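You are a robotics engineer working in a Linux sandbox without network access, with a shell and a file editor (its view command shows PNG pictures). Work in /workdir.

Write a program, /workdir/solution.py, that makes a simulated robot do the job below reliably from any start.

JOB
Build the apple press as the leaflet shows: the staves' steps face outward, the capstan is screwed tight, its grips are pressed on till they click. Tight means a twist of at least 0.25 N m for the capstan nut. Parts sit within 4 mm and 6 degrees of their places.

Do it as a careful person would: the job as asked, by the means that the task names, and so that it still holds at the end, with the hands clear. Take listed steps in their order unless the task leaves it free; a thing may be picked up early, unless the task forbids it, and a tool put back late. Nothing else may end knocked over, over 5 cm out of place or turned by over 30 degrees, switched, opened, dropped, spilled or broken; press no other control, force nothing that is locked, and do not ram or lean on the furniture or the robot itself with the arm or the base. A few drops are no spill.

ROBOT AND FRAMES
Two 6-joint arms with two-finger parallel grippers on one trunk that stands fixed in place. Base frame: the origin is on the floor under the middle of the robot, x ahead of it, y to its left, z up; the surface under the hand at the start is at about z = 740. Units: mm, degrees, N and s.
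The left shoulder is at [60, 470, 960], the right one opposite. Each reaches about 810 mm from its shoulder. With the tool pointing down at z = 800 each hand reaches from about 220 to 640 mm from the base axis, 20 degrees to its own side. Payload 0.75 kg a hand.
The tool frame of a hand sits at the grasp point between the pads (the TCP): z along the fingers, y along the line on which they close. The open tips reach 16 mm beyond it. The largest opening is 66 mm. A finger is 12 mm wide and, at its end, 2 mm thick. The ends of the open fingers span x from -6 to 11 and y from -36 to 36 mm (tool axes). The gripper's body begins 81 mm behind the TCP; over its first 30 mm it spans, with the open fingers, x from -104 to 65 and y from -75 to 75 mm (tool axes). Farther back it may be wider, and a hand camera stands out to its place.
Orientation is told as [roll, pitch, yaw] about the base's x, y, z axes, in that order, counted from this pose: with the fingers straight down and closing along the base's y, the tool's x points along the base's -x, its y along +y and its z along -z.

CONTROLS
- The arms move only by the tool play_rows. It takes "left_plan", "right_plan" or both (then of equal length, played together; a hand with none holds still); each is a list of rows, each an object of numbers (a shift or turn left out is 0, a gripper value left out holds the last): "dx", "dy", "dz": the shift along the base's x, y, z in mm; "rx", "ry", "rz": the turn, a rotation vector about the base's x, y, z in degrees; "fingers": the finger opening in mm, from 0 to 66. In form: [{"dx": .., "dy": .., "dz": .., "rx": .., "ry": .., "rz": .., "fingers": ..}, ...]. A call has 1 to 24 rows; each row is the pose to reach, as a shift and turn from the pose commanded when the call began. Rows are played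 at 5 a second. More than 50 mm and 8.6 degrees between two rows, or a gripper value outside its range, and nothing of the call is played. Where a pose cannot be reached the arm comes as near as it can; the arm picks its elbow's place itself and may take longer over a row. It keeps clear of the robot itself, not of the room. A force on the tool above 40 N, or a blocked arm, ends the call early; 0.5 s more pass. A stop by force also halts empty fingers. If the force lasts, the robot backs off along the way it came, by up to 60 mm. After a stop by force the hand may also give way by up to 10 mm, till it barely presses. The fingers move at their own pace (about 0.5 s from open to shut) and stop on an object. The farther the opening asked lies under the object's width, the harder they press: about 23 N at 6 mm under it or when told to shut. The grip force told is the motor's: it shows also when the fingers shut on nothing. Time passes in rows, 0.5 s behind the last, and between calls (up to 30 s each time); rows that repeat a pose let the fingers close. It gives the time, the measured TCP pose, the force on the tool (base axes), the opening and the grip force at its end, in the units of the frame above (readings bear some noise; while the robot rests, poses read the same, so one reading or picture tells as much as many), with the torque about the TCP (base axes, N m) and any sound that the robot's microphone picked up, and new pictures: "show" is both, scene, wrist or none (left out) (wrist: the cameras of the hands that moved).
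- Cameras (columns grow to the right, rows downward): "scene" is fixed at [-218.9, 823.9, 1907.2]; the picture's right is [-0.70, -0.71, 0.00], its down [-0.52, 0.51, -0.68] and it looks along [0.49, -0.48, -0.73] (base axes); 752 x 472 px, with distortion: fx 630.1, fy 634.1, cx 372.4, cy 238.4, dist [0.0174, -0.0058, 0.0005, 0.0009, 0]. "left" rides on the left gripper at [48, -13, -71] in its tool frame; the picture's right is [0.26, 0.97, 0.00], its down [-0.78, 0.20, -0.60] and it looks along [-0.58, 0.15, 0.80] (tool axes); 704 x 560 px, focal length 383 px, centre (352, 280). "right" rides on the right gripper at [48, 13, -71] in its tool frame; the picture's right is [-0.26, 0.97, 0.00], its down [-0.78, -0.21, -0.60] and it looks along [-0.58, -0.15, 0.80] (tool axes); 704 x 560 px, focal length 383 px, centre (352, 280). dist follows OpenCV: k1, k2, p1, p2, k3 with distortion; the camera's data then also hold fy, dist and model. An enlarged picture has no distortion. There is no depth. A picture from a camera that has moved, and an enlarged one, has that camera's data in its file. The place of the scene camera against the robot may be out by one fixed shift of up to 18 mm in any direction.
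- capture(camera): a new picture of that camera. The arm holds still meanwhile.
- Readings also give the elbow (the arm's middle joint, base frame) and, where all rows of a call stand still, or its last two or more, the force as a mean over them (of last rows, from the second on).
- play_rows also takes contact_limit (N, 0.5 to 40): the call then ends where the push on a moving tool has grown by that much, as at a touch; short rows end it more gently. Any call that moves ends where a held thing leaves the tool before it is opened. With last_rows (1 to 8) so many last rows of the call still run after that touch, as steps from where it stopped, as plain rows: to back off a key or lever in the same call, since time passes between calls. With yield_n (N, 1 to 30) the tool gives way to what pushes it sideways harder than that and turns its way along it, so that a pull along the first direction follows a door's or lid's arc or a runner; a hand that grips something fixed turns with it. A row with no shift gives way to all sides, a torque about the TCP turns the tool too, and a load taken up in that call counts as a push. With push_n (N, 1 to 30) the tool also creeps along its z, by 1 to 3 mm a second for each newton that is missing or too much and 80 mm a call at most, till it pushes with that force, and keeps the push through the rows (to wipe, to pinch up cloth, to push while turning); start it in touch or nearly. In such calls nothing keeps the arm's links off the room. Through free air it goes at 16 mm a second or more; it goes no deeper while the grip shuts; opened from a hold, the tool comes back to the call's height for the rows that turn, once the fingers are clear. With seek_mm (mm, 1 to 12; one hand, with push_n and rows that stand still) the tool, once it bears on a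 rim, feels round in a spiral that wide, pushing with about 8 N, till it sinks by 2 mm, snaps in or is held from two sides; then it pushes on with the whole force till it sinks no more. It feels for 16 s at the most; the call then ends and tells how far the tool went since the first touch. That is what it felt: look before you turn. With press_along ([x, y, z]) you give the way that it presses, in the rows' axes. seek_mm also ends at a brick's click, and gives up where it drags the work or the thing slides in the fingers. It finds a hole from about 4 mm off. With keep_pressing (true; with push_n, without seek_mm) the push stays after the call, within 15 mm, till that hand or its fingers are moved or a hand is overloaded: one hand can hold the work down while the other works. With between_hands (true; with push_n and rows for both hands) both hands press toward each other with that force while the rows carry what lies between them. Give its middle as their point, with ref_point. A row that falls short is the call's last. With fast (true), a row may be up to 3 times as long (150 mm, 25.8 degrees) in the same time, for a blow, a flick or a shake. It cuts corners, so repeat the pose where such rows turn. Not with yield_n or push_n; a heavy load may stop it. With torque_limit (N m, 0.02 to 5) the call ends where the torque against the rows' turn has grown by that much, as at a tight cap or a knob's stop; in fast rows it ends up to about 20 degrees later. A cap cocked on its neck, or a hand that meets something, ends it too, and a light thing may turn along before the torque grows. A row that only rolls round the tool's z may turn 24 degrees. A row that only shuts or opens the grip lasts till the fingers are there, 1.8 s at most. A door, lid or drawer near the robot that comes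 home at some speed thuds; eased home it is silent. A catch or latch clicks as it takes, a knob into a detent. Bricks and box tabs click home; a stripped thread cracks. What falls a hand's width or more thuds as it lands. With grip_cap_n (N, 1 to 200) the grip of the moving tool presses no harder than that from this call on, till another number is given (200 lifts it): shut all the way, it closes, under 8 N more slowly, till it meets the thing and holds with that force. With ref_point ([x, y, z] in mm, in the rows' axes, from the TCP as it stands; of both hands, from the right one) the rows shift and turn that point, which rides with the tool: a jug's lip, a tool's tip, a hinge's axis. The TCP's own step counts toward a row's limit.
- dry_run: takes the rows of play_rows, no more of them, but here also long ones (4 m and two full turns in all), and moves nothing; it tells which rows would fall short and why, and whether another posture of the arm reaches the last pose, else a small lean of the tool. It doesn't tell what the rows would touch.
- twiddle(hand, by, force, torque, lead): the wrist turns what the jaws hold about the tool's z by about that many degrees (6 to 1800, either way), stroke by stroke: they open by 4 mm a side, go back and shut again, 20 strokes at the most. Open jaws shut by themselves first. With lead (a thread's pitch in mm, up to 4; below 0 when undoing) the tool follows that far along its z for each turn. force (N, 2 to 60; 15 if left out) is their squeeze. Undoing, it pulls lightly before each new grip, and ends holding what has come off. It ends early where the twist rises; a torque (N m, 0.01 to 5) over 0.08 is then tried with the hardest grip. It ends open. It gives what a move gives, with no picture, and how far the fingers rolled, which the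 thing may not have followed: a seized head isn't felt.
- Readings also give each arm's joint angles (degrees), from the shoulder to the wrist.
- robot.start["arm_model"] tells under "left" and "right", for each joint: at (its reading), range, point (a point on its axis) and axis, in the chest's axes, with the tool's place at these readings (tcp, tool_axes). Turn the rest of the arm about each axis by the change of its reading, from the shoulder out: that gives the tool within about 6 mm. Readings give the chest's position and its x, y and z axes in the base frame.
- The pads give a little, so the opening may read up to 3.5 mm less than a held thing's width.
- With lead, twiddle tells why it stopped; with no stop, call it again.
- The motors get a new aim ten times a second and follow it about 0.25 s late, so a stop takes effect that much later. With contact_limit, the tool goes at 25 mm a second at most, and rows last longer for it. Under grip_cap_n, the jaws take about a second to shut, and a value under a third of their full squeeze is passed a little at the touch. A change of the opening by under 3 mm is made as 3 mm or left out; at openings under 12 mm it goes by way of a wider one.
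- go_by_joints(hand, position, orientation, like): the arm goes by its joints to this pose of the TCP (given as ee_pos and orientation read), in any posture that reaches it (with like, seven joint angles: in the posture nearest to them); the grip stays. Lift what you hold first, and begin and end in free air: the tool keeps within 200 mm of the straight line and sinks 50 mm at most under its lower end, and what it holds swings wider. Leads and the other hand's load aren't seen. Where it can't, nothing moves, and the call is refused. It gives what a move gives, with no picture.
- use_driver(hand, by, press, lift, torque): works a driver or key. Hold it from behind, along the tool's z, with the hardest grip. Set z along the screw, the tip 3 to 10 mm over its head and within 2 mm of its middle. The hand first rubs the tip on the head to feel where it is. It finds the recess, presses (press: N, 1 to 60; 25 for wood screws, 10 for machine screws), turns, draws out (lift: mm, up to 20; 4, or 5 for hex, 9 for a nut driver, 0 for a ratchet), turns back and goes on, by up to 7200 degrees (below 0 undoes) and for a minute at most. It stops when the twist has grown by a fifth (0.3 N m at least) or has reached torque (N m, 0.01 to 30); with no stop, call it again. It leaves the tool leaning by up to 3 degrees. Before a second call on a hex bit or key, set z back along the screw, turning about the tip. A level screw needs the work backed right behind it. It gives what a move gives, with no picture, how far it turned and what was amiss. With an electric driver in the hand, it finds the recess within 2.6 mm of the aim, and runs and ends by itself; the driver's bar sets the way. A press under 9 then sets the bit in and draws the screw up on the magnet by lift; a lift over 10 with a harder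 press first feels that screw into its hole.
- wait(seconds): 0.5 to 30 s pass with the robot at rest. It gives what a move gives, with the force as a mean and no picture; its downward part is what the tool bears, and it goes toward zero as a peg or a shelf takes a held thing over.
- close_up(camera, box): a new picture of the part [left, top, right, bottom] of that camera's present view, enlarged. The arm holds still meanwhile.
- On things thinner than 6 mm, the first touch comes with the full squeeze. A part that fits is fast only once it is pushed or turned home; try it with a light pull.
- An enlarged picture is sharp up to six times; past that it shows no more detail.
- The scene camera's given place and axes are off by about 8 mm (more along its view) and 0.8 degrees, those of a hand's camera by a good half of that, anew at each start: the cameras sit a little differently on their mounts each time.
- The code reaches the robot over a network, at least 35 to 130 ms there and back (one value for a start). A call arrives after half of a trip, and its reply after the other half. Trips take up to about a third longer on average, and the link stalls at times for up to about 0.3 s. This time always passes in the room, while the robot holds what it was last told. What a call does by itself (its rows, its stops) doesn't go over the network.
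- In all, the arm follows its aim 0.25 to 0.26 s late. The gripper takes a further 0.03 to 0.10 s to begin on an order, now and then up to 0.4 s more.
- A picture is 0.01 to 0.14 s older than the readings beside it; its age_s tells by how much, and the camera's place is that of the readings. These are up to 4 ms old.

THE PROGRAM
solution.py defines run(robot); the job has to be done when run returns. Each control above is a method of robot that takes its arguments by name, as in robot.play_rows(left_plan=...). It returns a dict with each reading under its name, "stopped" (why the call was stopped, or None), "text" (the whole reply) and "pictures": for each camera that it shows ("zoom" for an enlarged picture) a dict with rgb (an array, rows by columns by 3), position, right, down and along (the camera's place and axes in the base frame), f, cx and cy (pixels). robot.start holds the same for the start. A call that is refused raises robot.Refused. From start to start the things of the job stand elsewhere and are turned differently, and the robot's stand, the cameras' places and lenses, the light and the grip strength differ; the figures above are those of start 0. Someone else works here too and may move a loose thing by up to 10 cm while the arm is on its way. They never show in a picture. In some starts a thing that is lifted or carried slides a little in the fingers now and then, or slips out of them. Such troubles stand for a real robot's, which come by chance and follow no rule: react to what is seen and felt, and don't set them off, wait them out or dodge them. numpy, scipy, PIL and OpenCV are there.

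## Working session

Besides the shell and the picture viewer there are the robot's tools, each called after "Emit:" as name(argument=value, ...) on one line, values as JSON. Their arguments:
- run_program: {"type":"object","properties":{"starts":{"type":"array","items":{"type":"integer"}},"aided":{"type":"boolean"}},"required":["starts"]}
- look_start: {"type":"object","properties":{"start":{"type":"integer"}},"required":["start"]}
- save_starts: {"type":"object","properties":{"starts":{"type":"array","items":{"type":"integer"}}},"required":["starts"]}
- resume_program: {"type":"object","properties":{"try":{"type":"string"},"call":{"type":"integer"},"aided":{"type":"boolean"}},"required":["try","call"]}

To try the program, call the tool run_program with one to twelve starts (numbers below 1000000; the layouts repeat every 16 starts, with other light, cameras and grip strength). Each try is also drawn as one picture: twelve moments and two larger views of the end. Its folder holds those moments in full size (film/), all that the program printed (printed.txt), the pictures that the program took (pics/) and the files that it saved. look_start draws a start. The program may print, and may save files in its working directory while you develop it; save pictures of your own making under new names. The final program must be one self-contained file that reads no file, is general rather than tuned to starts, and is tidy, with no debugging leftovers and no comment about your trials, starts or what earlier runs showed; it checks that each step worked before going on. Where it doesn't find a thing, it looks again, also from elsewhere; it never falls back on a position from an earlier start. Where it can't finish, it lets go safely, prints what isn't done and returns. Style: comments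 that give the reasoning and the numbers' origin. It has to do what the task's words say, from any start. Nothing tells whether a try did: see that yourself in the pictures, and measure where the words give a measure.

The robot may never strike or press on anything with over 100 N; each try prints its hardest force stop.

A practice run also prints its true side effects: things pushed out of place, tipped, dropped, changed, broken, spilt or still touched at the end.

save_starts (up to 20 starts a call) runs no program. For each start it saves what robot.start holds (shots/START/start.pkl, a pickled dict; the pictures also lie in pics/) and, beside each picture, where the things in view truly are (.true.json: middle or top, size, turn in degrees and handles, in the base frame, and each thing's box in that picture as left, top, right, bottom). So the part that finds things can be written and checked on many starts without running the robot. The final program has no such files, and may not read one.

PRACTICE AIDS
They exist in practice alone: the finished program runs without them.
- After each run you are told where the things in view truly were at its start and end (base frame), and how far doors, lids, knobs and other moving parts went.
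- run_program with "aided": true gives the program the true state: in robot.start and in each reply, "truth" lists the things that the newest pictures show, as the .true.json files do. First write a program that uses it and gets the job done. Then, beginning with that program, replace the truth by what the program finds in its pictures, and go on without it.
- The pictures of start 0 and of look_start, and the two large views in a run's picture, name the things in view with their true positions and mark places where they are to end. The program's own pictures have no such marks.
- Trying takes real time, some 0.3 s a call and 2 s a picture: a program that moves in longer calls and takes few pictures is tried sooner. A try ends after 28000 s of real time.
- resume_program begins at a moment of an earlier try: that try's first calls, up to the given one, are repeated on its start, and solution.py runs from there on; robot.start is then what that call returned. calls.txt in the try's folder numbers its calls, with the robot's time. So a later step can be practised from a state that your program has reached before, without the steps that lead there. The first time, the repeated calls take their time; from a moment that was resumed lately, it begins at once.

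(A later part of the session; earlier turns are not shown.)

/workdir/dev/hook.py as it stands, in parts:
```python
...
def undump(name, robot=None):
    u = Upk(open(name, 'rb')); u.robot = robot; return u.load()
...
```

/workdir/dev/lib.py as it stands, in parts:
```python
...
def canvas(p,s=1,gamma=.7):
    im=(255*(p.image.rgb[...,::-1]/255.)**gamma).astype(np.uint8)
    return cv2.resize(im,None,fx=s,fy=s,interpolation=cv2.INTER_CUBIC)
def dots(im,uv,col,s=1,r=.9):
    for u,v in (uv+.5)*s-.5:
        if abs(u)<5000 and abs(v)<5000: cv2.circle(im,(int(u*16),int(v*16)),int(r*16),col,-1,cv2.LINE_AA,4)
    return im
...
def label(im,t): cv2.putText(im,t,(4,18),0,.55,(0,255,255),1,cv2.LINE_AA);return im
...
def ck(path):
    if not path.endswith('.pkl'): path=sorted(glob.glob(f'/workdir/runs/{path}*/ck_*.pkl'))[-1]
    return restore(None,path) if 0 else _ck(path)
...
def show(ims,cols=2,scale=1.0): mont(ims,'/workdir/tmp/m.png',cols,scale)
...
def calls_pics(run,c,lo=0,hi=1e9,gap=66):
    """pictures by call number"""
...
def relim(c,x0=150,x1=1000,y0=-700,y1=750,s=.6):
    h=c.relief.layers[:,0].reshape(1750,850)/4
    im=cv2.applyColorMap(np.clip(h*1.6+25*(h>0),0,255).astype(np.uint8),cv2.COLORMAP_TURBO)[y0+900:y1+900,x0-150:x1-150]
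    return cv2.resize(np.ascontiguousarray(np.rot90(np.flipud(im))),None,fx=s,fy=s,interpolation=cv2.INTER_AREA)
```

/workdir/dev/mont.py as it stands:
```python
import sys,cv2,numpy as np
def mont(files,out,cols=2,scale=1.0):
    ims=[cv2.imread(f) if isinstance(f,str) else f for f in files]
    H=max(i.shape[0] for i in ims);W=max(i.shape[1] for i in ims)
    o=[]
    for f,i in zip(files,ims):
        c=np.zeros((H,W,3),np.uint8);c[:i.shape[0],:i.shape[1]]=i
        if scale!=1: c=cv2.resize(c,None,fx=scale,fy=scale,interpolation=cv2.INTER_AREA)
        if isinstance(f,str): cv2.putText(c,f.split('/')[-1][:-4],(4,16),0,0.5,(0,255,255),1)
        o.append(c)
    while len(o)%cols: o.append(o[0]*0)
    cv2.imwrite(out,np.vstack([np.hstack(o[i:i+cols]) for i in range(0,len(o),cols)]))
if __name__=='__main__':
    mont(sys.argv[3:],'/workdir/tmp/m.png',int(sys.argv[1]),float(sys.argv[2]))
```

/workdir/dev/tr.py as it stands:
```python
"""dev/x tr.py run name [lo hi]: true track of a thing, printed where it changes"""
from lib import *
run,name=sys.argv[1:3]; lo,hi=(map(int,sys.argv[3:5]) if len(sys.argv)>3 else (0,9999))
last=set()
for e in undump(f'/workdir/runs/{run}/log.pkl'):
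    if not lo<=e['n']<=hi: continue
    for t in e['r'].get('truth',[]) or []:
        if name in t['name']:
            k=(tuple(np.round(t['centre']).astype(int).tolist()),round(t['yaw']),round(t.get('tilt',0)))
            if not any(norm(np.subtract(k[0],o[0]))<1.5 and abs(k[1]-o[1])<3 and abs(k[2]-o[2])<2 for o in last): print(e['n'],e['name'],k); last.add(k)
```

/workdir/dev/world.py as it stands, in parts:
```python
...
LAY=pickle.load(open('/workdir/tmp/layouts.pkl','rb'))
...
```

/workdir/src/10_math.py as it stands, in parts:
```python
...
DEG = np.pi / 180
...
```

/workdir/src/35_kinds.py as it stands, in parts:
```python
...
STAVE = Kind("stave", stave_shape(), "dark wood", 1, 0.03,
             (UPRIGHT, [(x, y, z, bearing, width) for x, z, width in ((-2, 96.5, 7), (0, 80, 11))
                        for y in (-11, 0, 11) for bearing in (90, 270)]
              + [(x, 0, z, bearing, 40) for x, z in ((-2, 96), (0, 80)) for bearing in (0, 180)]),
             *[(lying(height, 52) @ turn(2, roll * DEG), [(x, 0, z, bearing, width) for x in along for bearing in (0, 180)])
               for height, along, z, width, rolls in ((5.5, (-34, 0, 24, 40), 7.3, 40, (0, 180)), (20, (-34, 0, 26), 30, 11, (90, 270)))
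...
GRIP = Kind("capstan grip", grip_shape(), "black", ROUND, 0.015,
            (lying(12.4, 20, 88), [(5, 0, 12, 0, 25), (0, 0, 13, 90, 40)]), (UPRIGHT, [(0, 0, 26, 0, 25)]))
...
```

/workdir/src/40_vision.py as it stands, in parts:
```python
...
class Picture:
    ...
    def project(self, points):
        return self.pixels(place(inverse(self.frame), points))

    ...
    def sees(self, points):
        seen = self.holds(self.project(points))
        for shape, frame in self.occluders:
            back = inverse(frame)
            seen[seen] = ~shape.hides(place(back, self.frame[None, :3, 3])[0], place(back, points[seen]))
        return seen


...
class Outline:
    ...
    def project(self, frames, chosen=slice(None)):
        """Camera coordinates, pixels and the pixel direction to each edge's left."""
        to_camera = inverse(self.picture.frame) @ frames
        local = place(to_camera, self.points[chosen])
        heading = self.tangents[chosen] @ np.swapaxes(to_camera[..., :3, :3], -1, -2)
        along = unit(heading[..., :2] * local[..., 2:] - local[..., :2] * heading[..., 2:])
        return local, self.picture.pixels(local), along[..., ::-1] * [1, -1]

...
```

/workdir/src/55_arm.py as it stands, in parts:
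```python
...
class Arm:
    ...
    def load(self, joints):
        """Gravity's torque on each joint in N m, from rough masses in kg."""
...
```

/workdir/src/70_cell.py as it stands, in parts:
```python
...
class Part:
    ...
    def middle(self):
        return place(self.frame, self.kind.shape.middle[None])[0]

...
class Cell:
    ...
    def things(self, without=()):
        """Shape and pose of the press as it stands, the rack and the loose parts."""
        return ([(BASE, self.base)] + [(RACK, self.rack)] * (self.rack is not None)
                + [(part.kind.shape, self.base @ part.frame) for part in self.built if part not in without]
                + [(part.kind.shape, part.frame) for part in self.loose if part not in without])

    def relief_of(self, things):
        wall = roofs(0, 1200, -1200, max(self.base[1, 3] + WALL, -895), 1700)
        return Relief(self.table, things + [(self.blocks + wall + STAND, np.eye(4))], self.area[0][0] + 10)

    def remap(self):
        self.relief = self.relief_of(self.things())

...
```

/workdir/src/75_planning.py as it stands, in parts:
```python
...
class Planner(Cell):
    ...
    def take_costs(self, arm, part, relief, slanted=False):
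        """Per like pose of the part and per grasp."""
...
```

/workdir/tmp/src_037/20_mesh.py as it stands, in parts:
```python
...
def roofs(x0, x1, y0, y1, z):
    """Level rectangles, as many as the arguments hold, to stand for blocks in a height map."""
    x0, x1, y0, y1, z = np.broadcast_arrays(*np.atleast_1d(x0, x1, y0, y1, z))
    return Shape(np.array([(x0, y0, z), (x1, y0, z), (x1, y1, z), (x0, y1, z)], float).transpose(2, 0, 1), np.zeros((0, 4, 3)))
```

```bash
cd /workdir && cat dev/lib.py | head -80; cat > /tmp/e.py <<'E'
from lib import *
L=undump('/workdir/runs/042_start58/log.pkl')
for e in L:
    if 794<=e['n']<=798:
        r=e['r']; print(e['n'],e['name'],r.get('left_ee_pos'),r.get('left_orientation'),r.get('left_finger_gap'),r.get('stopped'))
        if e['n']==798:
            print(e.keys())
            for row in e['k']['left_plan']: print({k:round(v,1) for k,v in row.items()})
            print(r['text'][:1500])
E
dev/x /tmp/e.py
```

```text
import sys,glob,pickle,time
sys.path.insert(0,'/workdir/dev')
for _f in sorted(glob.glob('/workdir/src/*.py')): exec(compile(open(_f).read(),_f,'exec'))
from mont import mont
np.set_printoptions(precision=2,suppress=True,linewidth=200)
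def canvas(p,s=1,gamma=.7):
    im=(255*(p.image.rgb[...,::-1]/255.)**gamma).astype(np.uint8)
    return cv2.resize(im,None,fx=s,fy=s,interpolation=cv2.INTER_CUBIC)
def dots(im,uv,col,s=1,r=.9):
    for u,v in (uv+.5)*s-.5:
        if abs(u)<5000 and abs(v)<5000: cv2.circle(im,(int(u*16),int(v*16)),int(r*16),col,-1,cv2.LINE_AA,4)
    return im
def overlay(p,shape,T,im=None,s=1,lit=False,col=None,r=1.1):
    if im is None: im=canvas(p,s)
    o=Outline(p,shape,T,lit)
    if len(o.points):
        uv=o.project(T)[1];g,w,_,px=o.match(T,.6);ok=(w>.2)&(abs(g)<1.5*np.hypot(.5*px,.15))
        dots(im,uv[ok],col or (0,255,0),s,r);dots(im,uv[~ok],col or (255,0,255),s,r)
    return im
def label(im,t): cv2.putText(im,t,(4,18),0,.55,(0,255,255),1,cv2.LINE_AA);return im
def crop(im,uv,pad=25,size=470):
    lo=uv.min(0)-pad;hi=uv.max(0)+pad;c=(lo+hi)/2;h=max(hi-lo)/2;k=size/(2*h)
    return cv2.warpAffine(im,np.array([[k,0,size/2-k*c[0]],[0,k,size/2-k*c[1]]]),(size,size),flags=cv2.INTER_CUBIC)
class FakeRobot:
    def __init__(s,n): s.start=pickle.load(open(f'/workdir/shots/{n%16}/start.pkl','rb'))
def unpack(shots): return [(h,{**d,'rgb':cv2.imdecode(d['rgb'],1)},*r) for h,d,*r in shots]
def load(run,cls=None):
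    D=pickle.load(open(f'/workdir/runs/{run}/data.pkl','rb'));c=(cls or Cell)(FakeRobot(int(run.split('start')[1])))
    c.calibration.values=D['cal'];c.shots=unpack(D['shots']);return c,D
U=np.array([1,1,1,DEG,DEG,DEG])

exec(compile(open('/workdir/dev/hook.py').read(),'hook','exec'))
def ck(path):
    if not path.endswith('.pkl'): path=sorted(glob.glob(f'/workdir/runs/{path}*/ck_*.pkl'))[-1]
    return restore(None,path) if 0 else _ck(path)
def _ck(path):
    c=undump(path);c.bodies={h:Body(a) for h,a in c.arms.items()}
    if hasattr(c,'remap'): c.remap()
    return c
def show(ims,cols=2,scale=1.0): mont(ims,'/workdir/tmp/m.png',cols,scale)
class Plot:
    def __init__(s,x0,x1,y0,y1,size=480,title=''):
        s.b=(x0,x1,y0,y1);s.n=size;s.im=np.full((size,size,3),255,np.uint8)
        def ticks(a,b):
            st=10**np.floor(np.log10((b-a)/4)); st*=5 if (b-a)/st>20 else 2 if (b-a)/st>10 else 1
            return np.arange(np.ceil(a/st)*st,b,st)
        for x in ticks(x0,x1): cv2.line(s.im,s.px(x,y0),s.px(x,y1),(220,)*3); cv2.putText(s.im,'%g'%x,(s.px(x,y0)[0],size-4),0,.33,(0,0,0))
        for y in ticks(y0,y1): cv2.line(s.im,s.px(x0,y),s.px(x1,y),(220,)*3); cv2.putText(s.im,'%g'%y,(2,s.px(x0,y)[1]),0,.33,(0,0,0))
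        cv2.putText(s.im,title,(40,14),0,.45,(0,0,0))
    def px(s,x,y): return (int((x-s.b[0])/(s.b[1]-s.b[0])*s.n),int((s.b[3]-y)/(s.b[3]-s.b[2])*s.n))
    def dot(s,x,y,col=(0,0,0),r=2): cv2.circle(s.im,s.px(x,y),r,col,-1,cv2.LINE_AA)
import json
def pics(run,c,lo=0,hi=1e9,gap=66):
    out=[]
    for f in sorted(glob.glob(f'/workdir/runs/{run}/pics/*.json')):
        n,h=f.split('/')[-1][:-5].split('_')[:2]
        if h not in HANDS or not lo<=int(n)<=hi or f.endswith('true.json'): continue
        d=json.load(open(f)); d['rgb']=cv2.imread(f[:-4]+'png')[...,::-1].copy(); out.append((int(n),c.picture(h,d,gap)))
    return out
def calls_pics(run,c,lo=0,hi=1e9,gap=66):
    """pictures by call number"""
    caps=[int(l.split()[0]) for l in open(f'/workdir/runs/{run}/calls.txt') if l.split()[-1]=='capture']
    fs=[f for f in sorted(glob.glob(f'/workdir/runs/{run}/pics/*.json'),key=lambda f:int(f.split('/')[-1].split('_')[0])) if not f.endswith('true.json') and not f.split('/')[-1].startswith('000')]
    out=[]
    for n,f in zip(caps,fs):
        if lo<=n<=hi:
            d=json.load(open(f)); d['rgb']=cv2.imread(f[:-4]+'png')[...,::-1].copy(); out.append((n,c.picture(f[:-5].split('_')[-1],d,gap)))
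    return out
def relim(c,x0=150,x1=1000,y0=-700,y1=750,s=.6):
    h=c.relief.layers[:,0].reshape(1750,850)/4
    im=cv2.applyColorMap(np.clip(h*1.6+25*(h>0),0,255).astype(np.uint8),cv2.COLORMAP_TURBO)[y0+900:y1+900,x0-150:x1-150]
    return cv2.resize(np.ascontiguousarray(np.rot90(np.flipud(im))),None,fx=s,fy=s,interpolation=cv2.INTER_AREA)
794 play_rows [296.7, 359.5, 838.4] [-1.6, 0.4, -85.3] 26.7 None
795 play_rows [297.2, 359.1, 838.0] [-1.5, 0.2, -85.4] 9.9 None
796 play_rows [296.0, 359.5, 872.8] [-1.7, 0.1, -85.6] 9.9 None
797 capture None None None None
798 play_rows [308.2, 330.5, 886.2] [-7.0, 1.6, -77.9] 0.0 stopped in row 11 (left hand): the held thing left the tool; the commanded pose is now the measured one
dict_keys(['n', 'name', 'kw', 'r'])Traceback (most recent call last):
  File "/tmp/e.py", line 8, in <module>
    for row in e['k']['left_plan']: print({k:round(v,1) for k,v in row.items()})
               ~^^^^^
KeyError: 'k'
```

```bash
cd /workdir && sed -i "s/e\['k'\]/e['kw']/" /tmp/e.py && dev/x /tmp/e.py | cut -c1-400; ls runs/042_start58 runs/042_start58/film | head -70 | tr '\n' ' '
```

```text
794 play_rows [296.7, 359.5, 838.4] [-1.6, 0.4, -85.3] 26.7 None
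795 play_rows [297.2, 359.1, 838.0] [-1.5, 0.2, -85.4] 9.9 None
796 play_rows [296.0, 359.5, 872.8] [-1.7, 0.1, -85.6] 9.9 None
797 capture None None None None
798 play_rows [308.2, 330.5, 886.2] [-7.0, 1.6, -77.9] 0.0 stopped in row 11 (left hand): the held thing left the tool; the commanded pose is now the measured one
dict_keys(['n', 'name', 'kw', 'r'])
{'dx': -1.0, 'dy': -0.6, 'dz': -1.7, 'rx': -0.0, 'ry': 0.6, 'rz': -0.1}
{'dx': -0.8, 'dy': -1.3, 'dz': -1.9, 'rx': 0.0, 'ry': 0.8, 'rz': 0.0}
{'dx': -0.3, 'dy': -2.3, 'dz': -1.4, 'rx': 0.0, 'ry': 1.0, 'rz': 0.3}
{'dx': 0.5, 'dy': -3.9, 'dz': -0.6, 'rx': 0.0, 'ry': 1.2, 'rz': 0.8}
{'dx': 1.6, 'dy': -6.1, 'dz': 0.5, 'rx': 0.1, 'ry': 1.6, 'rz': 1.4}
{'dx': 3.0, 'dy': -9.0, 'dz': 2.0, 'rx': 0.1, 'ry': 2.1, 'rz': 2.1}
{'dx': 4.6, 'dy': -12.6, 'dz': 3.7, 'rx': 0.1, 'ry': 2.7, 'rz': 3.1}
{'dx': 6.4, 'dy': -16.7, 'dz': 5.8, 'rx': 0.2, 'ry': 3.4, 'rz': 4.2}
{'dx': 8.3, 'dy': -21.4, 'dz': 8.1, 'rx': 0.3, 'ry': 4.2, 'rz': 5.4}
{'dx': 10.2, 'dy': -26.7, 'dz': 10.6, 'rx': 0.4, 'ry': 5.1, 'rz': 6.7}
{'dx': 12.3, 'dy': -32.4, 'dz': 13.4, 'rx': 0.6, 'ry': 6.1, 'rz': 8.1}
{'dx': 14.3, 'dy': -38.7, 'dz': 16.4, 'rx': 0.8, 'ry': 7.1, 'rz': 9.6}
{'dx': 16.2, 'dy': -45.4, 'dz': 19.6, 'rx': 1.1, 'ry': 8.2, 'rz': 11.1}
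{'dx': 18.0, 'dy': -52.4, 'dz': 22.9, 'rx': 1.4, 'ry': 9.3, 'rz': 12.7}
{'dx': 19.6, 'dy': -59.8, 'dz': 26.4, 'rx': 1.8, 'ry': 10.5, 'rz': 14.4}
{'dx': 21.1, 'dy': -67.3, 'dz': 29.9, 'rx': 2.3, 'ry': 11.7, 'rz': 16.0}
{'dx': 22.3, 'dy': -75.1, 'dz': 33.6, 'rx': 2.8, 'ry': 13.0, 'rz': 17.6}
{'dx': 23.3, 'dy': -82.8, 'dz': 37.2, 'rx': 3.3, 'ry': 14.2, 'rz': 19.3}
{'dx': 24.1, 'dy': -90.6, 'dz': 40.9, 'rx': 4.0, 'ry': 15.4, 'rz': 20.8}
{'dx': 24.6, 'dy': -98.3, 'dz': 44.6, 'rx': 4.6, 'ry': 16.6, 'rz': 22.3}
{'dx': 24.8, 'dy': -105.8, 'dz': 48.2, 'rx': 5.4, 'ry': 17.7, 'rz': 23.8}
{'dx': 24.8, 'dy': -113.0, 'dz': 51.7, 'rx': 6.1, 'ry': 18.8, 'rz': 25.2}
{'dx': 24.7, 'dy': -119.9, 'dz': 55.0, 'rx': 6.9, 'ry': 19.8, 'rz': 26.5}
{'dx': 24.4, 'dy': -126.5, 'dz': 58.3, 'rx': 7.7, 'ry': 20.8, 'rz': 27.7}
time: 2182.8
left_ee_pos: [308.2, 330.5, 886.2]
left_orientation: [-7.0, 1.6, -77.9]
left_contact_force: [0.3, 0.6, 0.0]
left_ft_torque: [-0.07, -0.04, 0.03]
left_finger_gap: 0.0
left_grasp_force: 25.1
left_joint angles: [27.1, 0.7, 0.0, 125.0, 3.6, 60.8, -52.7]
left_elbow: [116.0, 441.0, 1259.0]
right_ee_pos: [370.4, -460.1, 1125.1]
right_orientation: [5.7, -14.5, -4.5]
right_contact_force: [-0.1, -0.3, 0.4]
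right_ft_torque: [0.01, -0.02, -0.04]
right_finger_gap: 66.0
right_grasp_force: 0.0
right_joint angles: [-1.3, -18.0, 0.0, 97.6, 4.9, 85.6, 2.6]
right_elbow: [23.9, -469.0, 1263.9]
left joints allow a turn about the tool's z of: [120.0, -220.0]
chest position: [0.2, -0.1, 959.9]
chest axes: [[1.0, 0.0, 0.0], [0.0, 1.0, 0.0], [0.0, 0.0, 1.0]]
heard: thud
stopped in row 11 (left hand): the held thing left the tool; the commanded pose is now the measured one
runs/042_start58: calls.txt case_0113_1.pkl case_0115_2.pkl case_0156_3.pkl case_0240_4.pkl case_0268_5.pkl case_0300_6.pkl case_0307_7.pkl case_0360_8.pkl case_0367_9.pkl case_0403_10.pkl case_0415_11.pkl case_0462_12.pkl case_0467_13.pkl ck_0066.pkl ck_0082.pkl ck_0144.pkl ck_0184.pkl ck_0212.pkl ck_0226.pkl ck_0255.pkl ck_0284.pkl ck_0347.pkl ck_0388.pkl ck_0441.pkl ck_0576.pkl ck_0626.pkl ck_0648.pkl ck_0672.pkl ck_0697.pkl ck_0716.pkl ck_0738.pkl ck_0760.pkl ck_0786.pkl film film.png log.pkl pics printed.txt solution.py  runs/042_start58/film: 00_0s.png 01_62s.png 02_125s.png 03_183s.png 04_311s.png 05_492s.png 06_761s.png 07_1001s.png 08_1246s.png 09_1458s.png 10_1795s.png 11_2183s.png 
```

View /workdir/runs/042_start58/film/11_2183s.png

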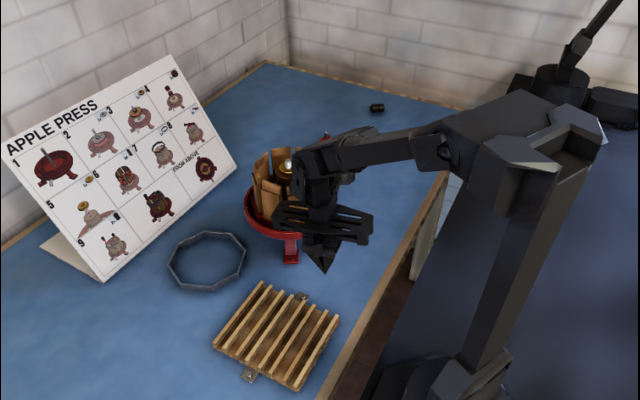

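```bash
cd /workdir && N=70 W=200 dev/sm 042_start61
```

```text
#### 042_start61
== #0 t=0 cpu=1 look over the table (22)
    observe changed [('pressing board', [502.0, -506.0, 738.0]), ('strainer plate', [449.0, -312.0, 737.0]), ('basket hoop', [620.0, 327.0, 739.0]), ('capstan nut', [595.0, -310.0, 739.0]), ('spacer b
== #71 t=212 cpu=23 bring the parts within reach (21)
  #71 SHOVE capstan grip [ 730. -318.  752.] ('right', np.float64(7.1), array([ 30., -72.]), 'stave')
  #87 INJECTED DROP carry [ 691. -288.  834.]
Trying to bring the parts within reach: injected drop.
checkpoint 88 trouble
== #89 t=285 cpu=39 bring the parts within reach (21)
  #89 SHOVE capstan grip [ 730. -318.  752.] ('right', np.float64(6.9), array([ 30., -72.]), 'stave')
  #100 play_rows stopped in row 6 (right hand): the held thing left the tool; the commanded pose is now the measured one []
Trying to bring the parts within reach: the right arm was stopped: stopped in row 6 (right hand): the held thing left the tool; the commanded pose is now the measured one.
checkpoint 100 trouble
== #102 t=326 cpu=57 bring the parts within reach (21)
  #102 SHOVE capstan grip [ 730. -318.  752.] ('right', np.float64(7.1), array([ -0., -43.]), 'stave')
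Trying to bring the parts within reach: the right hand stays 9 mm off its aim.
checkpoint 115 trouble
== #115 t=358 cpu=65 bring the parts within reach (21)
  #115 SHOVE capstan grip [ 730. -318.  752.] ('right', np.float64(7.7), array([ -0., -78.]), 'stave')
  #151 SEARCH capstan grip (110, 220) [ 730. -396.  752.]
     plaus 0.78  0.72/449 3 [ 760. -313.  750.] [-1.   -0.    0.04]
     plaus 0.78  0.72/449 3 [ 760. -313.  750.] [-1.   -0.    0.04]
  #162 SEARCHED True [ 759.7 -313.3  749.9] [-1.   -0.    0.04] cpu 85
  #162 SHOVE capstan grip [ 755. -333.  751.] ('right', np.float64(8.1), array([ -0., -55.]), 'stave')
  #174 INJECTED DROP carry [289. 245. 859.]
  #175 play_rows None ['heard: thud']
Trying to bring the parts within reach: injected drop.
checkpoint 175 trouble
== #176 t=549 cpu=94 bring the parts within reach (21)
  #176 SHOVE capstan grip [ 755. -333.  751.] ('right', np.float64(7.8), array([ -0., -43.]), 'stave')
Trying to bring the parts within reach: things round the stave aren't where they were.
checkpoint 180 trouble
== #180 t=563 cpu=103 bring the parts within reach (21)
  #180 SHOVE capstan grip [ 755. -333.  751.] ('right', np.float64(9.4), array([ -0., -43.]), 'stave')
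Trying to bring the parts within reach: the right arm finds no free way.
checkpoint 192 trouble
== #201 t=645 cpu=135 bring the parts within reach (21)
  #201 SHOVE capstan grip [ 755. -333.  751.] ('right', np.float64(5.7), array([ 16., -40.]), 'stave')
  #212 INJECTED DROP rise [ 521. -240.  774.]
Trying to bring the parts within reach: injected drop.
checkpoint 213 trouble
== #214 t=677 cpu=141 bring the parts within reach (21)
  #214 SHOVE capstan grip [ 755. -333.  751.] ('right', np.float64(14.6), array([ 16., -40.]), 'hand')
== #248 t=774 cpu=152 put the pressing board on the spindle (19)
  #259 INJECTED DROP carry [ 544. -431.  804.]
Trying to put the pressing board on the spindle: injected drop.
checkpoint 260 trouble
== #261 t=803 cpu=154 put the pressing board on the spindle (19)
  #261 SEARCH pressing board (110, 220) [ 545. -433.  818.]
     plaus 0.84  0.78/972 3 [ 543. -438.  739.] [-0.01  0.    1.  ]
     plaus 0.84  0.78/980 3 [ 543. -438.  739.] [-0.01  0.    1.  ]
     plaus 0.84  0.78/972 3 [ 543. -438.  739.] [-0.01 -0.    1.  ]
  #271 SEARCHED True [ 542.5 -437.7  739.1] [-0.01 -0.    1.  ] cpu 158
== #316 t=934 cpu=162 put the spacer block on the spindle (17)
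  #327 play_rows stopped in row 7 (right hand): the held thing left the tool; the commanded pose is now the measured one []
Trying to put the spacer block on the spindle: the right arm was stopped: stopped in row 7 (right hand): the held thing left the tool; the commanded pose is now the measured one.
checkpoint 327 trouble
== #329 t=958 cpu=164 put the spacer block on the spindle (17)
  #329 SEARCH spacer block (110, 220) [349.  30. 828.]
     plaus 0.83  0.77/564 3 [335.  28. 740.] [-0.  0.  1.]
  #339 SEARCHED True [335.1  27.8 739.9] [-0.  0.  1.] cpu 167
  #355 INJECTED DROP over [481. -50. 930.]
Trying to put the spacer block on the spindle: injected drop.
checkpoint 356 trouble
== #357 t=1028 cpu=168 put the spacer block on the spindle (17)
  #357 SEARCH spacer block (110, 220) [483. -49. 942.]
     plaus 0.69  0.71/555 3 [482. -48. 859.] [-0.02 -0.    1.  ]
     plaus 0.66  0.69/561 3 [482. -48. 859.] [-0.02  0.    1.  ]
     plaus 0.55  0.62/512 3 [484. -48. 859.] [-0.05 -0.    1.  ]
  #372 SEARCHED True [481.8 -47.9 858.7] [-0.02 -0.    1.  ] cpu 172
== #394 t=1125 cpu=176 stand a stave in a slot (15)
```

```bash
cd /workdir && dev/x dev/tr.py 042_start61 grip | head -30; grep -v '^ *$' runs/042_start61/printed.txt | grep -nE 'SHOVE|grip' | cut -c1-160 | sed -n 1,60p
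```

```text
14:     found capstan grip 0.71/172 [ 321. -436.  751.] [-1. -0.  0.]
15:     found capstan grip 0.50/106 [ 326. -424.  739.] [ 0. -0.  1.]
16:     found capstan grip 0.78/125 [ 736. -299.  752.] [-1. -0.  0.]
17:    observe changed [('pressing board', [502.0, -506.0, 738.0]), ('strainer plate', [449.0, -312.0, 737.0]), ('basket hoop', [620.0, 327.0, 739.0]), ('capsta
20:  #71 SHOVE capstan grip [ 730. -318.  752.] ('right', np.float64(7.1), array([ 30., -72.]), 'stave')
31:  #89 SHOVE capstan grip [ 730. -318.  752.] ('right', np.float64(6.9), array([ 30., -72.]), 'stave')
42:  #102 SHOVE capstan grip [ 730. -318.  752.] ('right', np.float64(7.1), array([ -0., -43.]), 'stave')
54:  #115 SHOVE capstan grip [ 730. -318.  752.] ('right', np.float64(7.7), array([ -0., -78.]), 'stave')
66:  #151 SEARCH capstan grip (110, 220) [ 730. -396.  752.]
70:  #162 SHOVE capstan grip [ 755. -333.  751.] ('right', np.float64(8.1), array([ -0., -55.]), 'stave')
82:  #176 SHOVE capstan grip [ 755. -333.  751.] ('right', np.float64(7.8), array([ -0., -43.]), 'stave')
102:  #180 SHOVE capstan grip [ 755. -333.  751.] ('right', np.float64(9.4), array([ -0., -43.]), 'stave')
123:  #201 SHOVE capstan grip [ 755. -333.  751.] ('right', np.float64(5.7), array([ 16., -40.]), 'stave')
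141:  #214 SHOVE capstan grip [ 755. -333.  751.] ('right', np.float64(14.6), array([ 16., -40.]), 'hand')
512:== #1028 t=2744 cpu=320 put a grip on the capstan (4)
513:  #1028 SEARCH capstan grip (110, 220) [ 772. -373.  751.]
517:  #1039 plan capstan grip right final 1.1 w 25 at [ 321. -436.  751.] lean 40/47
518:     fit measure capstan grip 0.44/129 [ 1.3  4.7 -0.7] [-0.   0.  -4.8]
519:     fit measure capstan grip 0.78/170 [ 0.8 -0.8 -2. ] [-0.   0.  -3.3]
520:Trying to put a grip on the capstan: things round the capstan grip aren't where they were.
522:== #1042 t=2781 cpu=324 put a grip on the capstan (4)
523:  #1042 plan capstan grip right final 2.2 w 25 at [ 342. -402.  749.] lean 10/98
524:     fit measure capstan grip 0.80/210 [-0.5  0.2  1.2] [ 0.1 -0.1  0.3]
525:     fit measure capstan grip 0.56/130 [2.1 2.9 0.3] [-0.   0.   1.9]
526:     fit approach capstan grip 0.80/216 [ 0.  -0.1  0.2] [ 0.1 -0.1 -0.2]
527:     fit check_hold capstan grip 0.77/209 [0.6 0.5 1.1] [ 0.2 -0.1 -0.8]
529:     fit check_hold capstan grip 0.77/213 [-0.1  0.1 -0. ] [ 0.2 -0.3 -0.2]
533:     fit refit capstan grip 0.92/53 [-0.   0.3  2.4] [-0.3 -0.3  0. ]
536:== #1065 t=2839 cpu=326 press the grip on till it clicks (4)
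543:== #1074 t=2864 cpu=327 put a grip on the capstan (3)
544:  #1074 SHOVE capstan grip [ 772. -340.  751.] ('right', np.float64(29.1), array([ 0., 43.]), 'hand')
545:  #1080 SEARCH capstan grip (110, 220) [ 772. -297.  751.]
549:  #1089 SHOVE capstan grip [ 768. -311.  752.] None
550:Trying to put a grip on the capstan: no hand can get at the capstan grip.
552:== #1089 t=2910 cpu=332 put a grip on the capstan (3)
553:  #1089 SHOVE capstan grip [ 768. -311.  752.] None
554:Trying to put a grip on the capstan: no hand can get at the capstan grip.
556:== #1089 t=2910 cpu=333 put a grip on the capstan (3)
557:  #1089 SHOVE capstan grip [ 768. -311.  752.] None
558:Trying to put a grip on the capstan: no hand can get at the capstan grip.
560:== #1089 t=2910 cpu=334 put a grip on the capstan (3)
561:  #1089 SHOVE capstan grip [ 768. -311.  752.] None
562:Trying to put a grip on the capstan: no hand can get at the capstan grip.
564:== #1089 t=2910 cpu=335 put a grip on the capstan (3)
565:  #1089 SHOVE capstan grip [ 768. -311.  752.] None
566:Trying to put a grip on the capstan: no hand can get at the capstan grip.
568:== #1089 t=2910 cpu=336 put a grip on the capstan (3)
569:  #1089 SHOVE capstan grip [ 768. -311.  752.] None
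570:Trying to put a grip on the capstan: no hand can get at the capstan grip.
572:== #1089 t=2910 cpu=337 put a grip on the capstan (3)
573:  #1089 SHOVE capstan grip [ 768. -311.  752.] None
574:Trying to put a grip on the capstan: no hand can get at the capstan grip.
576:== #1089 t=2910 cpu=337 put a grip on the capstan (3)
577:  #1089 SHOVE capstan grip [ 768. -311.  752.] None
578:Trying to put a grip on the capstan: no hand can get at the capstan grip.
580:== #1089 t=2910 cpu=338 put a grip on the capstan (3)
581:  #1089 SHOVE capstan grip [ 768. -311.  752.] None
582:Trying to put a grip on the capstan: no hand can get at the capstan grip.
584:== #1089 t=2910 cpu=339 put a grip on the capstan (3)
585:  #1089 SHOVE capstan grip [ 768. -311.  752.] None
python3.13: can't open file '/workdir/dev/dev/tr.py': [Errno 2] No such file or directory
```

```bash
cd /workdir && ls runs | grep -E 'start(13|29|45|61)$'; for r in 037_start29 038_start45; do echo "## $r"; grep -E 'SHOVE|plan capstan|^END|^==.*reach' runs/$r/printed.txt | cut -c1-170; done; cat > /tmp/e.py <<'E'
from lib import *
for p in ('042_start61/ck_0071.pkl',):
    c=ck('/workdir/runs/'+p)
    print({h:(a.offsets/DEG).round(1) for h,a in c.arms.items()})
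    for part in c.loose:
        if part.kind is not STAVE: print(part.kind.name,part.middle.round(),part.frame[:3,2].round(2))
    g=[p for p in c.loose if p.kind is GRIP and p.middle[0]>700][0]
    a=c.arms['right']
    alone=c.relief_of(c.things([o for o in c.loose if o is not g]))
    for rel in (c.relief,alone):
        for sl in (False,True):
            t=c.take_costs(a,g,rel,sl); print(sl,t.min(0).round(1))
    cv2.imwrite('/workdir/tmp/m.png',relim(c))
E
dev/x /tmp/e.py
```

```text
037_start29
038_start45
042_start61
## 037_start29
## 038_start45
== #61 t=183 cpu=22 bring the parts within reach (20)
  #61 SHOVE capstan grip [ 732. -319.  753.] ('right', np.float64(7.5), array([ -0., -78.]), 'hand')
  #78 SHOVE capstan grip [ 753. -336.  751.] ('right', np.float64(9.9), array([ -0., -78.]), 'stave')
== #97 t=314 cpu=48 bring the parts within reach (20)
  #97 SHOVE capstan grip [ 753. -336.  751.] ('right', np.float64(9.8), array([ -0., -43.]), 'stave')
== #118 t=377 cpu=62 bring the parts within reach (20)
  #118 SHOVE capstan grip [ 753. -336.  751.] ('right', np.float64(10.0), array([ -0., -78.]), 'stave')
  #268 SHOVE thrust collar [ 593. -114.  744.] ('right', np.float64(8.1), array([-30., -72.]), 'stave')
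  #599 plan capstan nut right final 0.8 w 8 at [ 597. -311.  739.] lean 20/20
  #791 plan capstan grip right RELAY>[ 461. -337.] [-0.7 -0.7  0. ] 7.1 w 40 at [ 760. -381.  753.] lean 46/0
  #791 plan capstan grip right RELAY>[ 477. -511.] [-0.7 -0.7  0. ] 7.0 w 40 at [ 760. -381.  753.] lean 41/5
  #791 plan capstan grip right RELAY>[ 471. -571.] [-0.7 -0.7  0. ] 6.7 w 40 at [ 760. -381.  753.] lean 46/0
  #808 plan capstan grip right final 0.5 w 25 at [ 471. -570.  751.] lean 30/57
  #837 plan capstan grip right RELAY>[ 472. -391.] [-0.9  0.5  0. ] 4.1 w 40 at [ 343. -403.  751.] lean 40/10
  #855 plan capstan grip right final 1.2 w 25 at [ 473. -391.  751.] lean 40/48
  #877 plan capstan grip right final 1.1 w 25 at [ 474. -393.  750.] lean 39/48
END left 0 calls 933 cpu 180 MB 531
{'left': array([-0.5,  0.2,  0.1,  1.6,  0.5,  3.7]), 'right': array([-0.1,  0.1,  0. ,  0.7,  0.5,  0.1])}
pressing board [ 502. -506.  752.] [ 0. -0.  1.]
strainer plate [ 449. -312.  744.] [-0. -0.  1.]
basket hoop [620. 327. 747.] [0. 0. 1.]
capstan nut [ 595. -310.  756.] [-0.  0.  1.]
spacer block [316.  16. 752.] [-0.  0.  1.]
spacer block [ 359. -514.  752.] [0. 0. 1.]
thrust collar [ 597. -141.  743.] [0. 0. 1.]
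capstan grip [ 730. -318.  752.] [-0.33 -0.94  0.03]
capstan grip [ 331. -418.  752.] [0.51 0.86 0.04]
False [inf inf inf inf inf inf inf inf inf inf inf inf inf inf inf inf inf inf inf inf inf inf inf inf inf inf inf inf inf inf inf inf inf inf inf inf inf inf inf inf inf inf inf inf inf]
True [inf inf inf inf inf inf inf inf inf inf inf inf inf inf inf inf inf inf inf inf inf inf inf inf inf inf inf inf inf inf inf inf inf inf inf inf inf inf inf inf inf inf inf inf inf]
False [inf inf inf inf inf inf inf inf inf inf inf inf inf inf inf inf inf inf inf inf inf inf inf inf inf inf inf inf inf inf inf inf inf inf inf inf inf inf inf inf inf inf inf inf inf]
True [inf inf inf inf inf inf inf inf inf inf inf inf inf inf inf inf inf inf inf inf inf inf inf inf inf inf inf inf inf inf inf inf inf inf inf inf inf inf inf inf inf inf inf inf inf]
```

View /workdir/tmp/m.png

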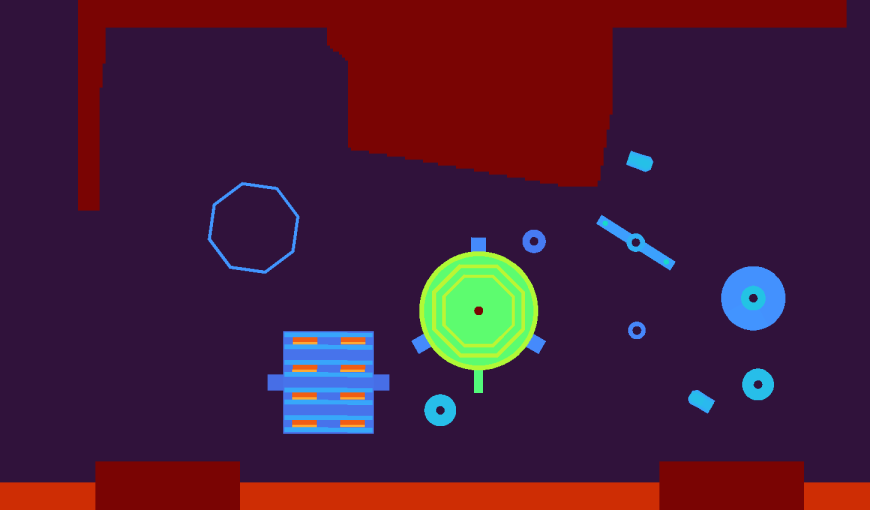

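```bash
cd /workdir && cat > /tmp/e.py <<'E'
import json,glob
for n in range(16):
    for f in sorted(glob.glob(f'/workdir/shots/{n}/pics/*scene.true.json')):
        T=json.load(open(f))
        T=T if isinstance(T,list) else T.get('things',T)
        b=[t for t in T if 'base' in t['name']]
        print(n,[(t['name'],t.get('centre'),t.get('size'),t.get('yaw'),t.get('tilt')) for t in T if not any(w in t['name'] for w in ('stave','grip','nut','hoop','spacer','collar','board','strainer'))])
E
python3 /tmp/e.py | cut -c1-330; cat dev/world.py
```

```text
0 []
1 []
2 []
3 []
4 []
5 []
6 []
7 []
8 []
9 []
10 []
11 []
12 []
13 []
14 []
15 []
from lib import *
LAY=pickle.load(open('/workdir/tmp/layouts.pkl','rb'))
BLOCKS,BASES={},{}
for n,(f,b) in pickle.load(open('/workdir/tmp/blocks.pkl','rb')).items(): BLOCKS[n]=roofs(*f); BASES[n]=b
def world(n,cls=None):
    c=(cls or Job)(FakeRobot(n)); T=LAY[n]
    st=np.array([t['centre'] for t in T if t['name']=='stave']); rc=(st.min(0)+st.max(0))[:2]/2
    c.calibration.values[24:28]=[rc[0]+120,rc[1]-250,792,0]; c.rack=shift(*rc,740)@turn(2,np.pi)
    c.loose=[Part(STAVE,c.rack@s) for s in RACK_PLACES]
    for t in T:
        if t['name'] in ('stave','leaflet'): continue
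        k=KINDS[t['name']]; f=turn(2,t['yaw']*DEG)@k.rests[0]
        m=place(f,k.shape.middle[None])[0]; c.loose.append(Part(k,shift(t['centre'][0]-m[0],t['centre'][1]-m[1],740)@f))
    c.blocks=roofs(rc[0]+120+195,1000,rc[1]-250-300,rc[1]-250+200,740+LEAFLET_HEIGHT)
    if n in BLOCKS: c.blocks=BLOCKS[n].moved(shift(*(c.base[:2,3]-BASES[n])))
    c.remap(); return c
def state(c,kind):
    """the press as it stands when this kind is wanted"""
    order=[(STRAINER,shift(z=0)),(BOARD,shift(z=14)),(SPACER,shift(z=42)),(SPACER,shift(z=68)),(COLLAR,shift(z=94))]+[(STAVE,s) for s in SLOTS]+[(HOOP,shift(z=89)),(NUT,shift(z=103)),(GRIP,None)]
    c.built=[]
    for k,f in order:
        if k is kind: break
        c.built.append(Part(k,f))
    return c
```

Emit:
look_start(start=13)

```text
time: 0.0
left_ee_pos: [278.2, 84.2, 1067.8]
left_orientation: [0.7, 0.3, 0.0]
left_contact_force: [0.4, 0.0, -1.0]
left_ft_torque: [-0.01, 0.0, 0.02]
left_finger_gap: 65.9
left_grasp_force: 0.0
left_joint angles: [60.5, 17.8, 0.0, 64.6, 0.0, 98.4, 60.5]
left_elbow: [133.0, 341.0, 1226.9]
right_ee_pos: [264.1, -120.1, 1098.6]
right_orientation: [-0.6, 0.4, 0.1]
right_contact_force: [0.2, 0.4, -1.1]
right_ft_torque: [0.05, -0.04, -0.01]
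right_finger_gap: 65.9
right_grasp_force: 0.1
right_joint angles: [59.7, 10.3, 0.0, 69.3, 0.1, 101.0, 59.6]
right_elbow: [115.9, -373.0, 1243.8]
chest position: [0.1, 0.1, 960.1]
chest axes: [[1.0, -0.0004, 0.0], [0.0004, 1.0, 0.0], [0.0, 0.0, 1.0]]
pictures: runs/043_start13/pics/000_scene.png, runs/043_start13/pics/000_right.png, runs/043_start13/pics/000_left.png
```

View /workdir/runs/043_start13/pics/000_scene.png

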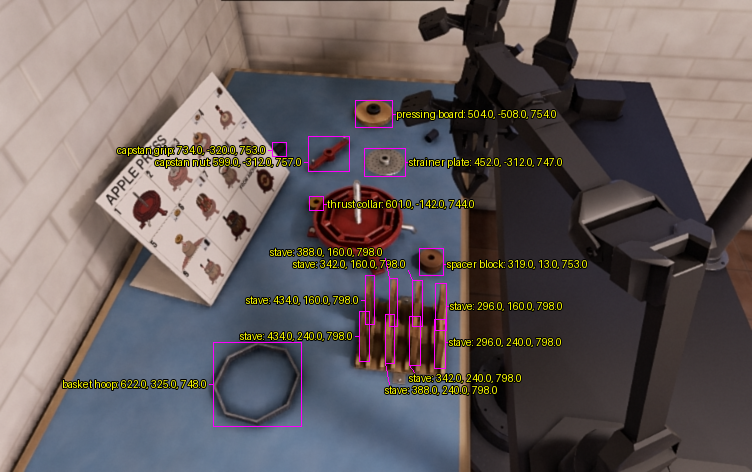

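```bash
cd /workdir && cat > /tmp/e.py <<'E'
from world import *
for n in range(16):
    T=LAY[n]; st=np.array([t['centre'] for t in T if t['name']=='stave']); rc=(st.min(0)+st.max(0))[:2]/2; b=rc+[120,-250]
    print(n,b.round(),[((np.array(t['centre'][:2])-b).round(),t['centre'][2],t.get('size'),t['yaw'],t.get('tilt')) for t in T if t['name']=='leaflet'])
E
dev/x /tmp/e.py; cat src/30_models.py
```

```text
0 [485. 150.] []
1 [485.  50.] []
2 [485.  50.] []
3 [485. 150.] []
4 [485.  50.] []
5 [535.   0.] []
6 [485. -50.] []
7 [485. 150.] []
8 [ 535. -100.] []
9 [535. 200.] []
10 [485. 150.] []
11 [485. 100.] []
12 [535.  50.] []
13 [485. -50.] []
14 [485. 150.] []
15 [535. 100.] []


# ---------------------------------------------------------------- the things of the job
# Sizes were measured by laying these shapes over enlarged pictures. Each part's origin
# is the middle of its underside as it sits in the finished press.

BOWL_FLOOR = 52.0  # above the table
SPINDLE_TOP = 119.0  # this and the next above the bowl's floor
SLOT_TOP = 18.0
SLOT_RADIUS = 65.9
STAVE_STEP, STAVE_TOP = 89.0, 105.0
BAR_TOP, PIN_TOP, PIN_RADIUS = 18.3, 34.0, 60.1  # on the capstan nut
GRIP_TOP = 40.2
RACK_TOP = 19.0


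def disc(radius, height, bevel=0.8, bore=7.6):
    """Profile of a ring with bevelled outer edges."""
    return [(bore, 0), (radius - bevel, 0), (radius, bevel), (radius, height - bevel),
            (radius - bevel, height), (bore, height), (bore, 0)]


def base_shape():
    """The press base, from the floor of its bowl: a rim, two eight-sided walls with the slots between, the spindle."""
    def in_corner(points):
        bearing = wrap(np.arctan2(points[:, 1], points[:, 0]), 45 * DEG)
        return (abs(np.sin(bearing)) * norm(points[:, :2]) > 17) & (abs(norm(points[:, :2]) - 69) < 9)

    bowl = lathe([(0, -10), (98.6, -10), (98.6, 15), (97.6, 16), (91.6, 16), (91.6, 0), (0, 0)], 64, 12)
    outer = lathe([(77, 0), (77, SLOT_TOP), (73.6, SLOT_TOP), (71.8, 16), (71.8, 0)], 8, 7)
    inner = lathe([(60, 0), (60, 16), (58.4, SLOT_TOP), (55.8, SLOT_TOP), (55.8, 0)], 8, 7)
    spindle = lathe([(6.9, 0), (6.9, SPINDLE_TOP - 5), (5, SPINDLE_TOP), (0, SPINDLE_TOP)], 32, 7)
    foot = box(60, 122, -12, 12, -BOWL_FLOOR, -40) + box(60, 97, -9, 9, -40, -10)
    spout = box(-136, -95, -7, 7, -37, -2)
    return ((bowl + outer + inner).without_edges(lambda points: in_corner(points) | (points[:, 2] < 14))
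            + spindle + (foot.around(3) + spout).without_edges())


def rack_shape():
    """A plate with four grooves along y, and two tabs that bolt it down."""
    groove = box(6.6, 13.5, -73, 73, 6, RACK_TOP).around(2)
    plate = box(-85, 85, -75, 75, 0, 6) + box(-13, 13, -101, 101, 0, 5).without_edges()
    return sum((groove.moved(shift(x)) for x in (-69, -23, 23, 69)), plate)


def stave_shape():
    """A stave; its step faces along x."""
    return stack([(-5.5, outside, -20, 20, height) for outside, height in
                  ((5.5, 0), (5.5, STAVE_STEP), (1.5, STAVE_STEP), (1.5, 101), (-1.5, STAVE_TOP))], 3.0)


def nut_shape():
    """The capstan nut; its bar lies along x."""
    pin = lathe([(4, BAR_TOP), (4, PIN_TOP - 0.8), (3.2, PIN_TOP), (0, PIN_TOP)], 24, 2.0).moved(shift(PIN_RADIUS))
    bar = box(10, 72.6, -8.1, 8.1, 10, BAR_TOP - 0.2).without_edges(lambda points: points[:, 0] < 16)
    return lathe(disc(14.8, 22, 0.5, 7.4)) + (bar + pin).around(2)


def grip_shape():
    """A grip with its hole down and its tapered, closed end up."""
    return lathe([(0, 17), (4.2, 17), (4.2, 1.3), (5.5, 0), (11.3, 0), (12, 0.7), (11.9, 16.5), (12.8, 33),
                  (12, 35), (7, GRIP_TOP), (0, GRIP_TOP)], 32, 2.0)


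def finger_shape():
    """The finger on the tool's +y side with the jaws shut, in tool axes."""
    return stack([(-19, 19, 8, 24, -81), (-20, 20, 7, 24, -66), (-25, 27, 5.5, 25, -59), (-24.5, 29.5, 4.5, 25, -50),
                  (-20, 19.5, 4, 21.5, -36), (-5, 7.5, 0, 2.3, 16)])


def palm_shape(hand):
    """The rest of a hand: the jaws' rail, the motor and wrist, the camera, and the box on its back."""
    lens = box(-9, 9, -9, 9, -19, -1).moved(camera_mount(hand))
    back = box(-23, 23, -22, 22, -13, 13).moved(shift(-81, 0, -118) @ turn(1, 25 * DEG))
    return (box(-20, 20, -75, 75, -102, -79) + box(-28, 28, -28, 28, -215, -102) + lens + back
            + box(-60, -28, -20, 20, -140, -118) + box(20, 52, -18, 18, -100, -84))


def camera_mount(hand):
    """The camera's stated place: 50 mm off the tool's axis, 14.8 degrees round it, tipped in by 36.6."""
    return (turn(2, (-14.8 if hand == "left" else 14.8) * DEG) @ shift(50, 0, -71)
            @ turn(1, -36.6 * DEG) @ turn(2, 90 * DEG))


BASE, RACK = base_shape(), rack_shape()
RACK_PLACES = np.array([shift(x, y, 6) for x in (-69, -23, 23, 69) for y in (-40, 40)])
FINGERS = (finger_shape(), finger_shape().mirrored())
```

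```bash
cd /workdir && cat > /tmp/e.py <<'E'
from lib import *
c=ck('/workdir/runs/042_start61/ck_0071.pkl')
g=[p for p in c.loose if p.kind is GRIP and p.middle[0]>700][0]
a=c.arms['right']
P=calls_pics('042_start61',c,0,71)
F=c.blocks.faces.reshape(-1,3); 
edge=np.array([[F[abs(F[:,1]-y)<3,0].min(),y,c.table] for y in np.arange(-400,300,5.)])
ims=[]
sc=[]
for n,p in P:
    pts=np.array([[700,-270,c.table+30],[730,-320,c.table]])
    if p.sees(pts).all(): sc.append((n,p))
print([n for n,p in sc])
for n,p in sc[:4]:
    im=canvas(p); dots(im,p.project(edge),(0,0,255),1,1.5); ims.append(label(im,str(n)))
show(ims,2,1)
bl=c.blocks
c.blocks=roofs(990,1000,-900,850,800); c.remap()
print(c.take_costs(a,g,c.relief).min(0).round(1))
print(c.take_costs(a,g,c.relief_of(c.things([o for o in c.loose if o is not g]))).min(0).round(1))
E
dev/x /tmp/e.py
```

```text
[6, 21, 23, 25, 30, 46, 48, 52, 61, 64]
[inf inf inf inf inf inf inf inf inf inf inf inf inf inf inf 2.6 inf inf 2.2 inf 2.8 2.2 inf 2.5 3.1 inf 2.9 3.6 inf 3.5 inf inf inf inf inf inf inf inf inf inf inf inf inf inf inf]
[inf inf inf inf inf inf inf inf inf inf inf inf inf inf inf 1.8 1.4 1.2 1.5 1.4 1.2 1.6 1.4 1.5 2.  2.  2.3 2.3 2.4 2.8 inf inf inf inf inf inf inf inf inf inf inf inf inf inf inf]
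```

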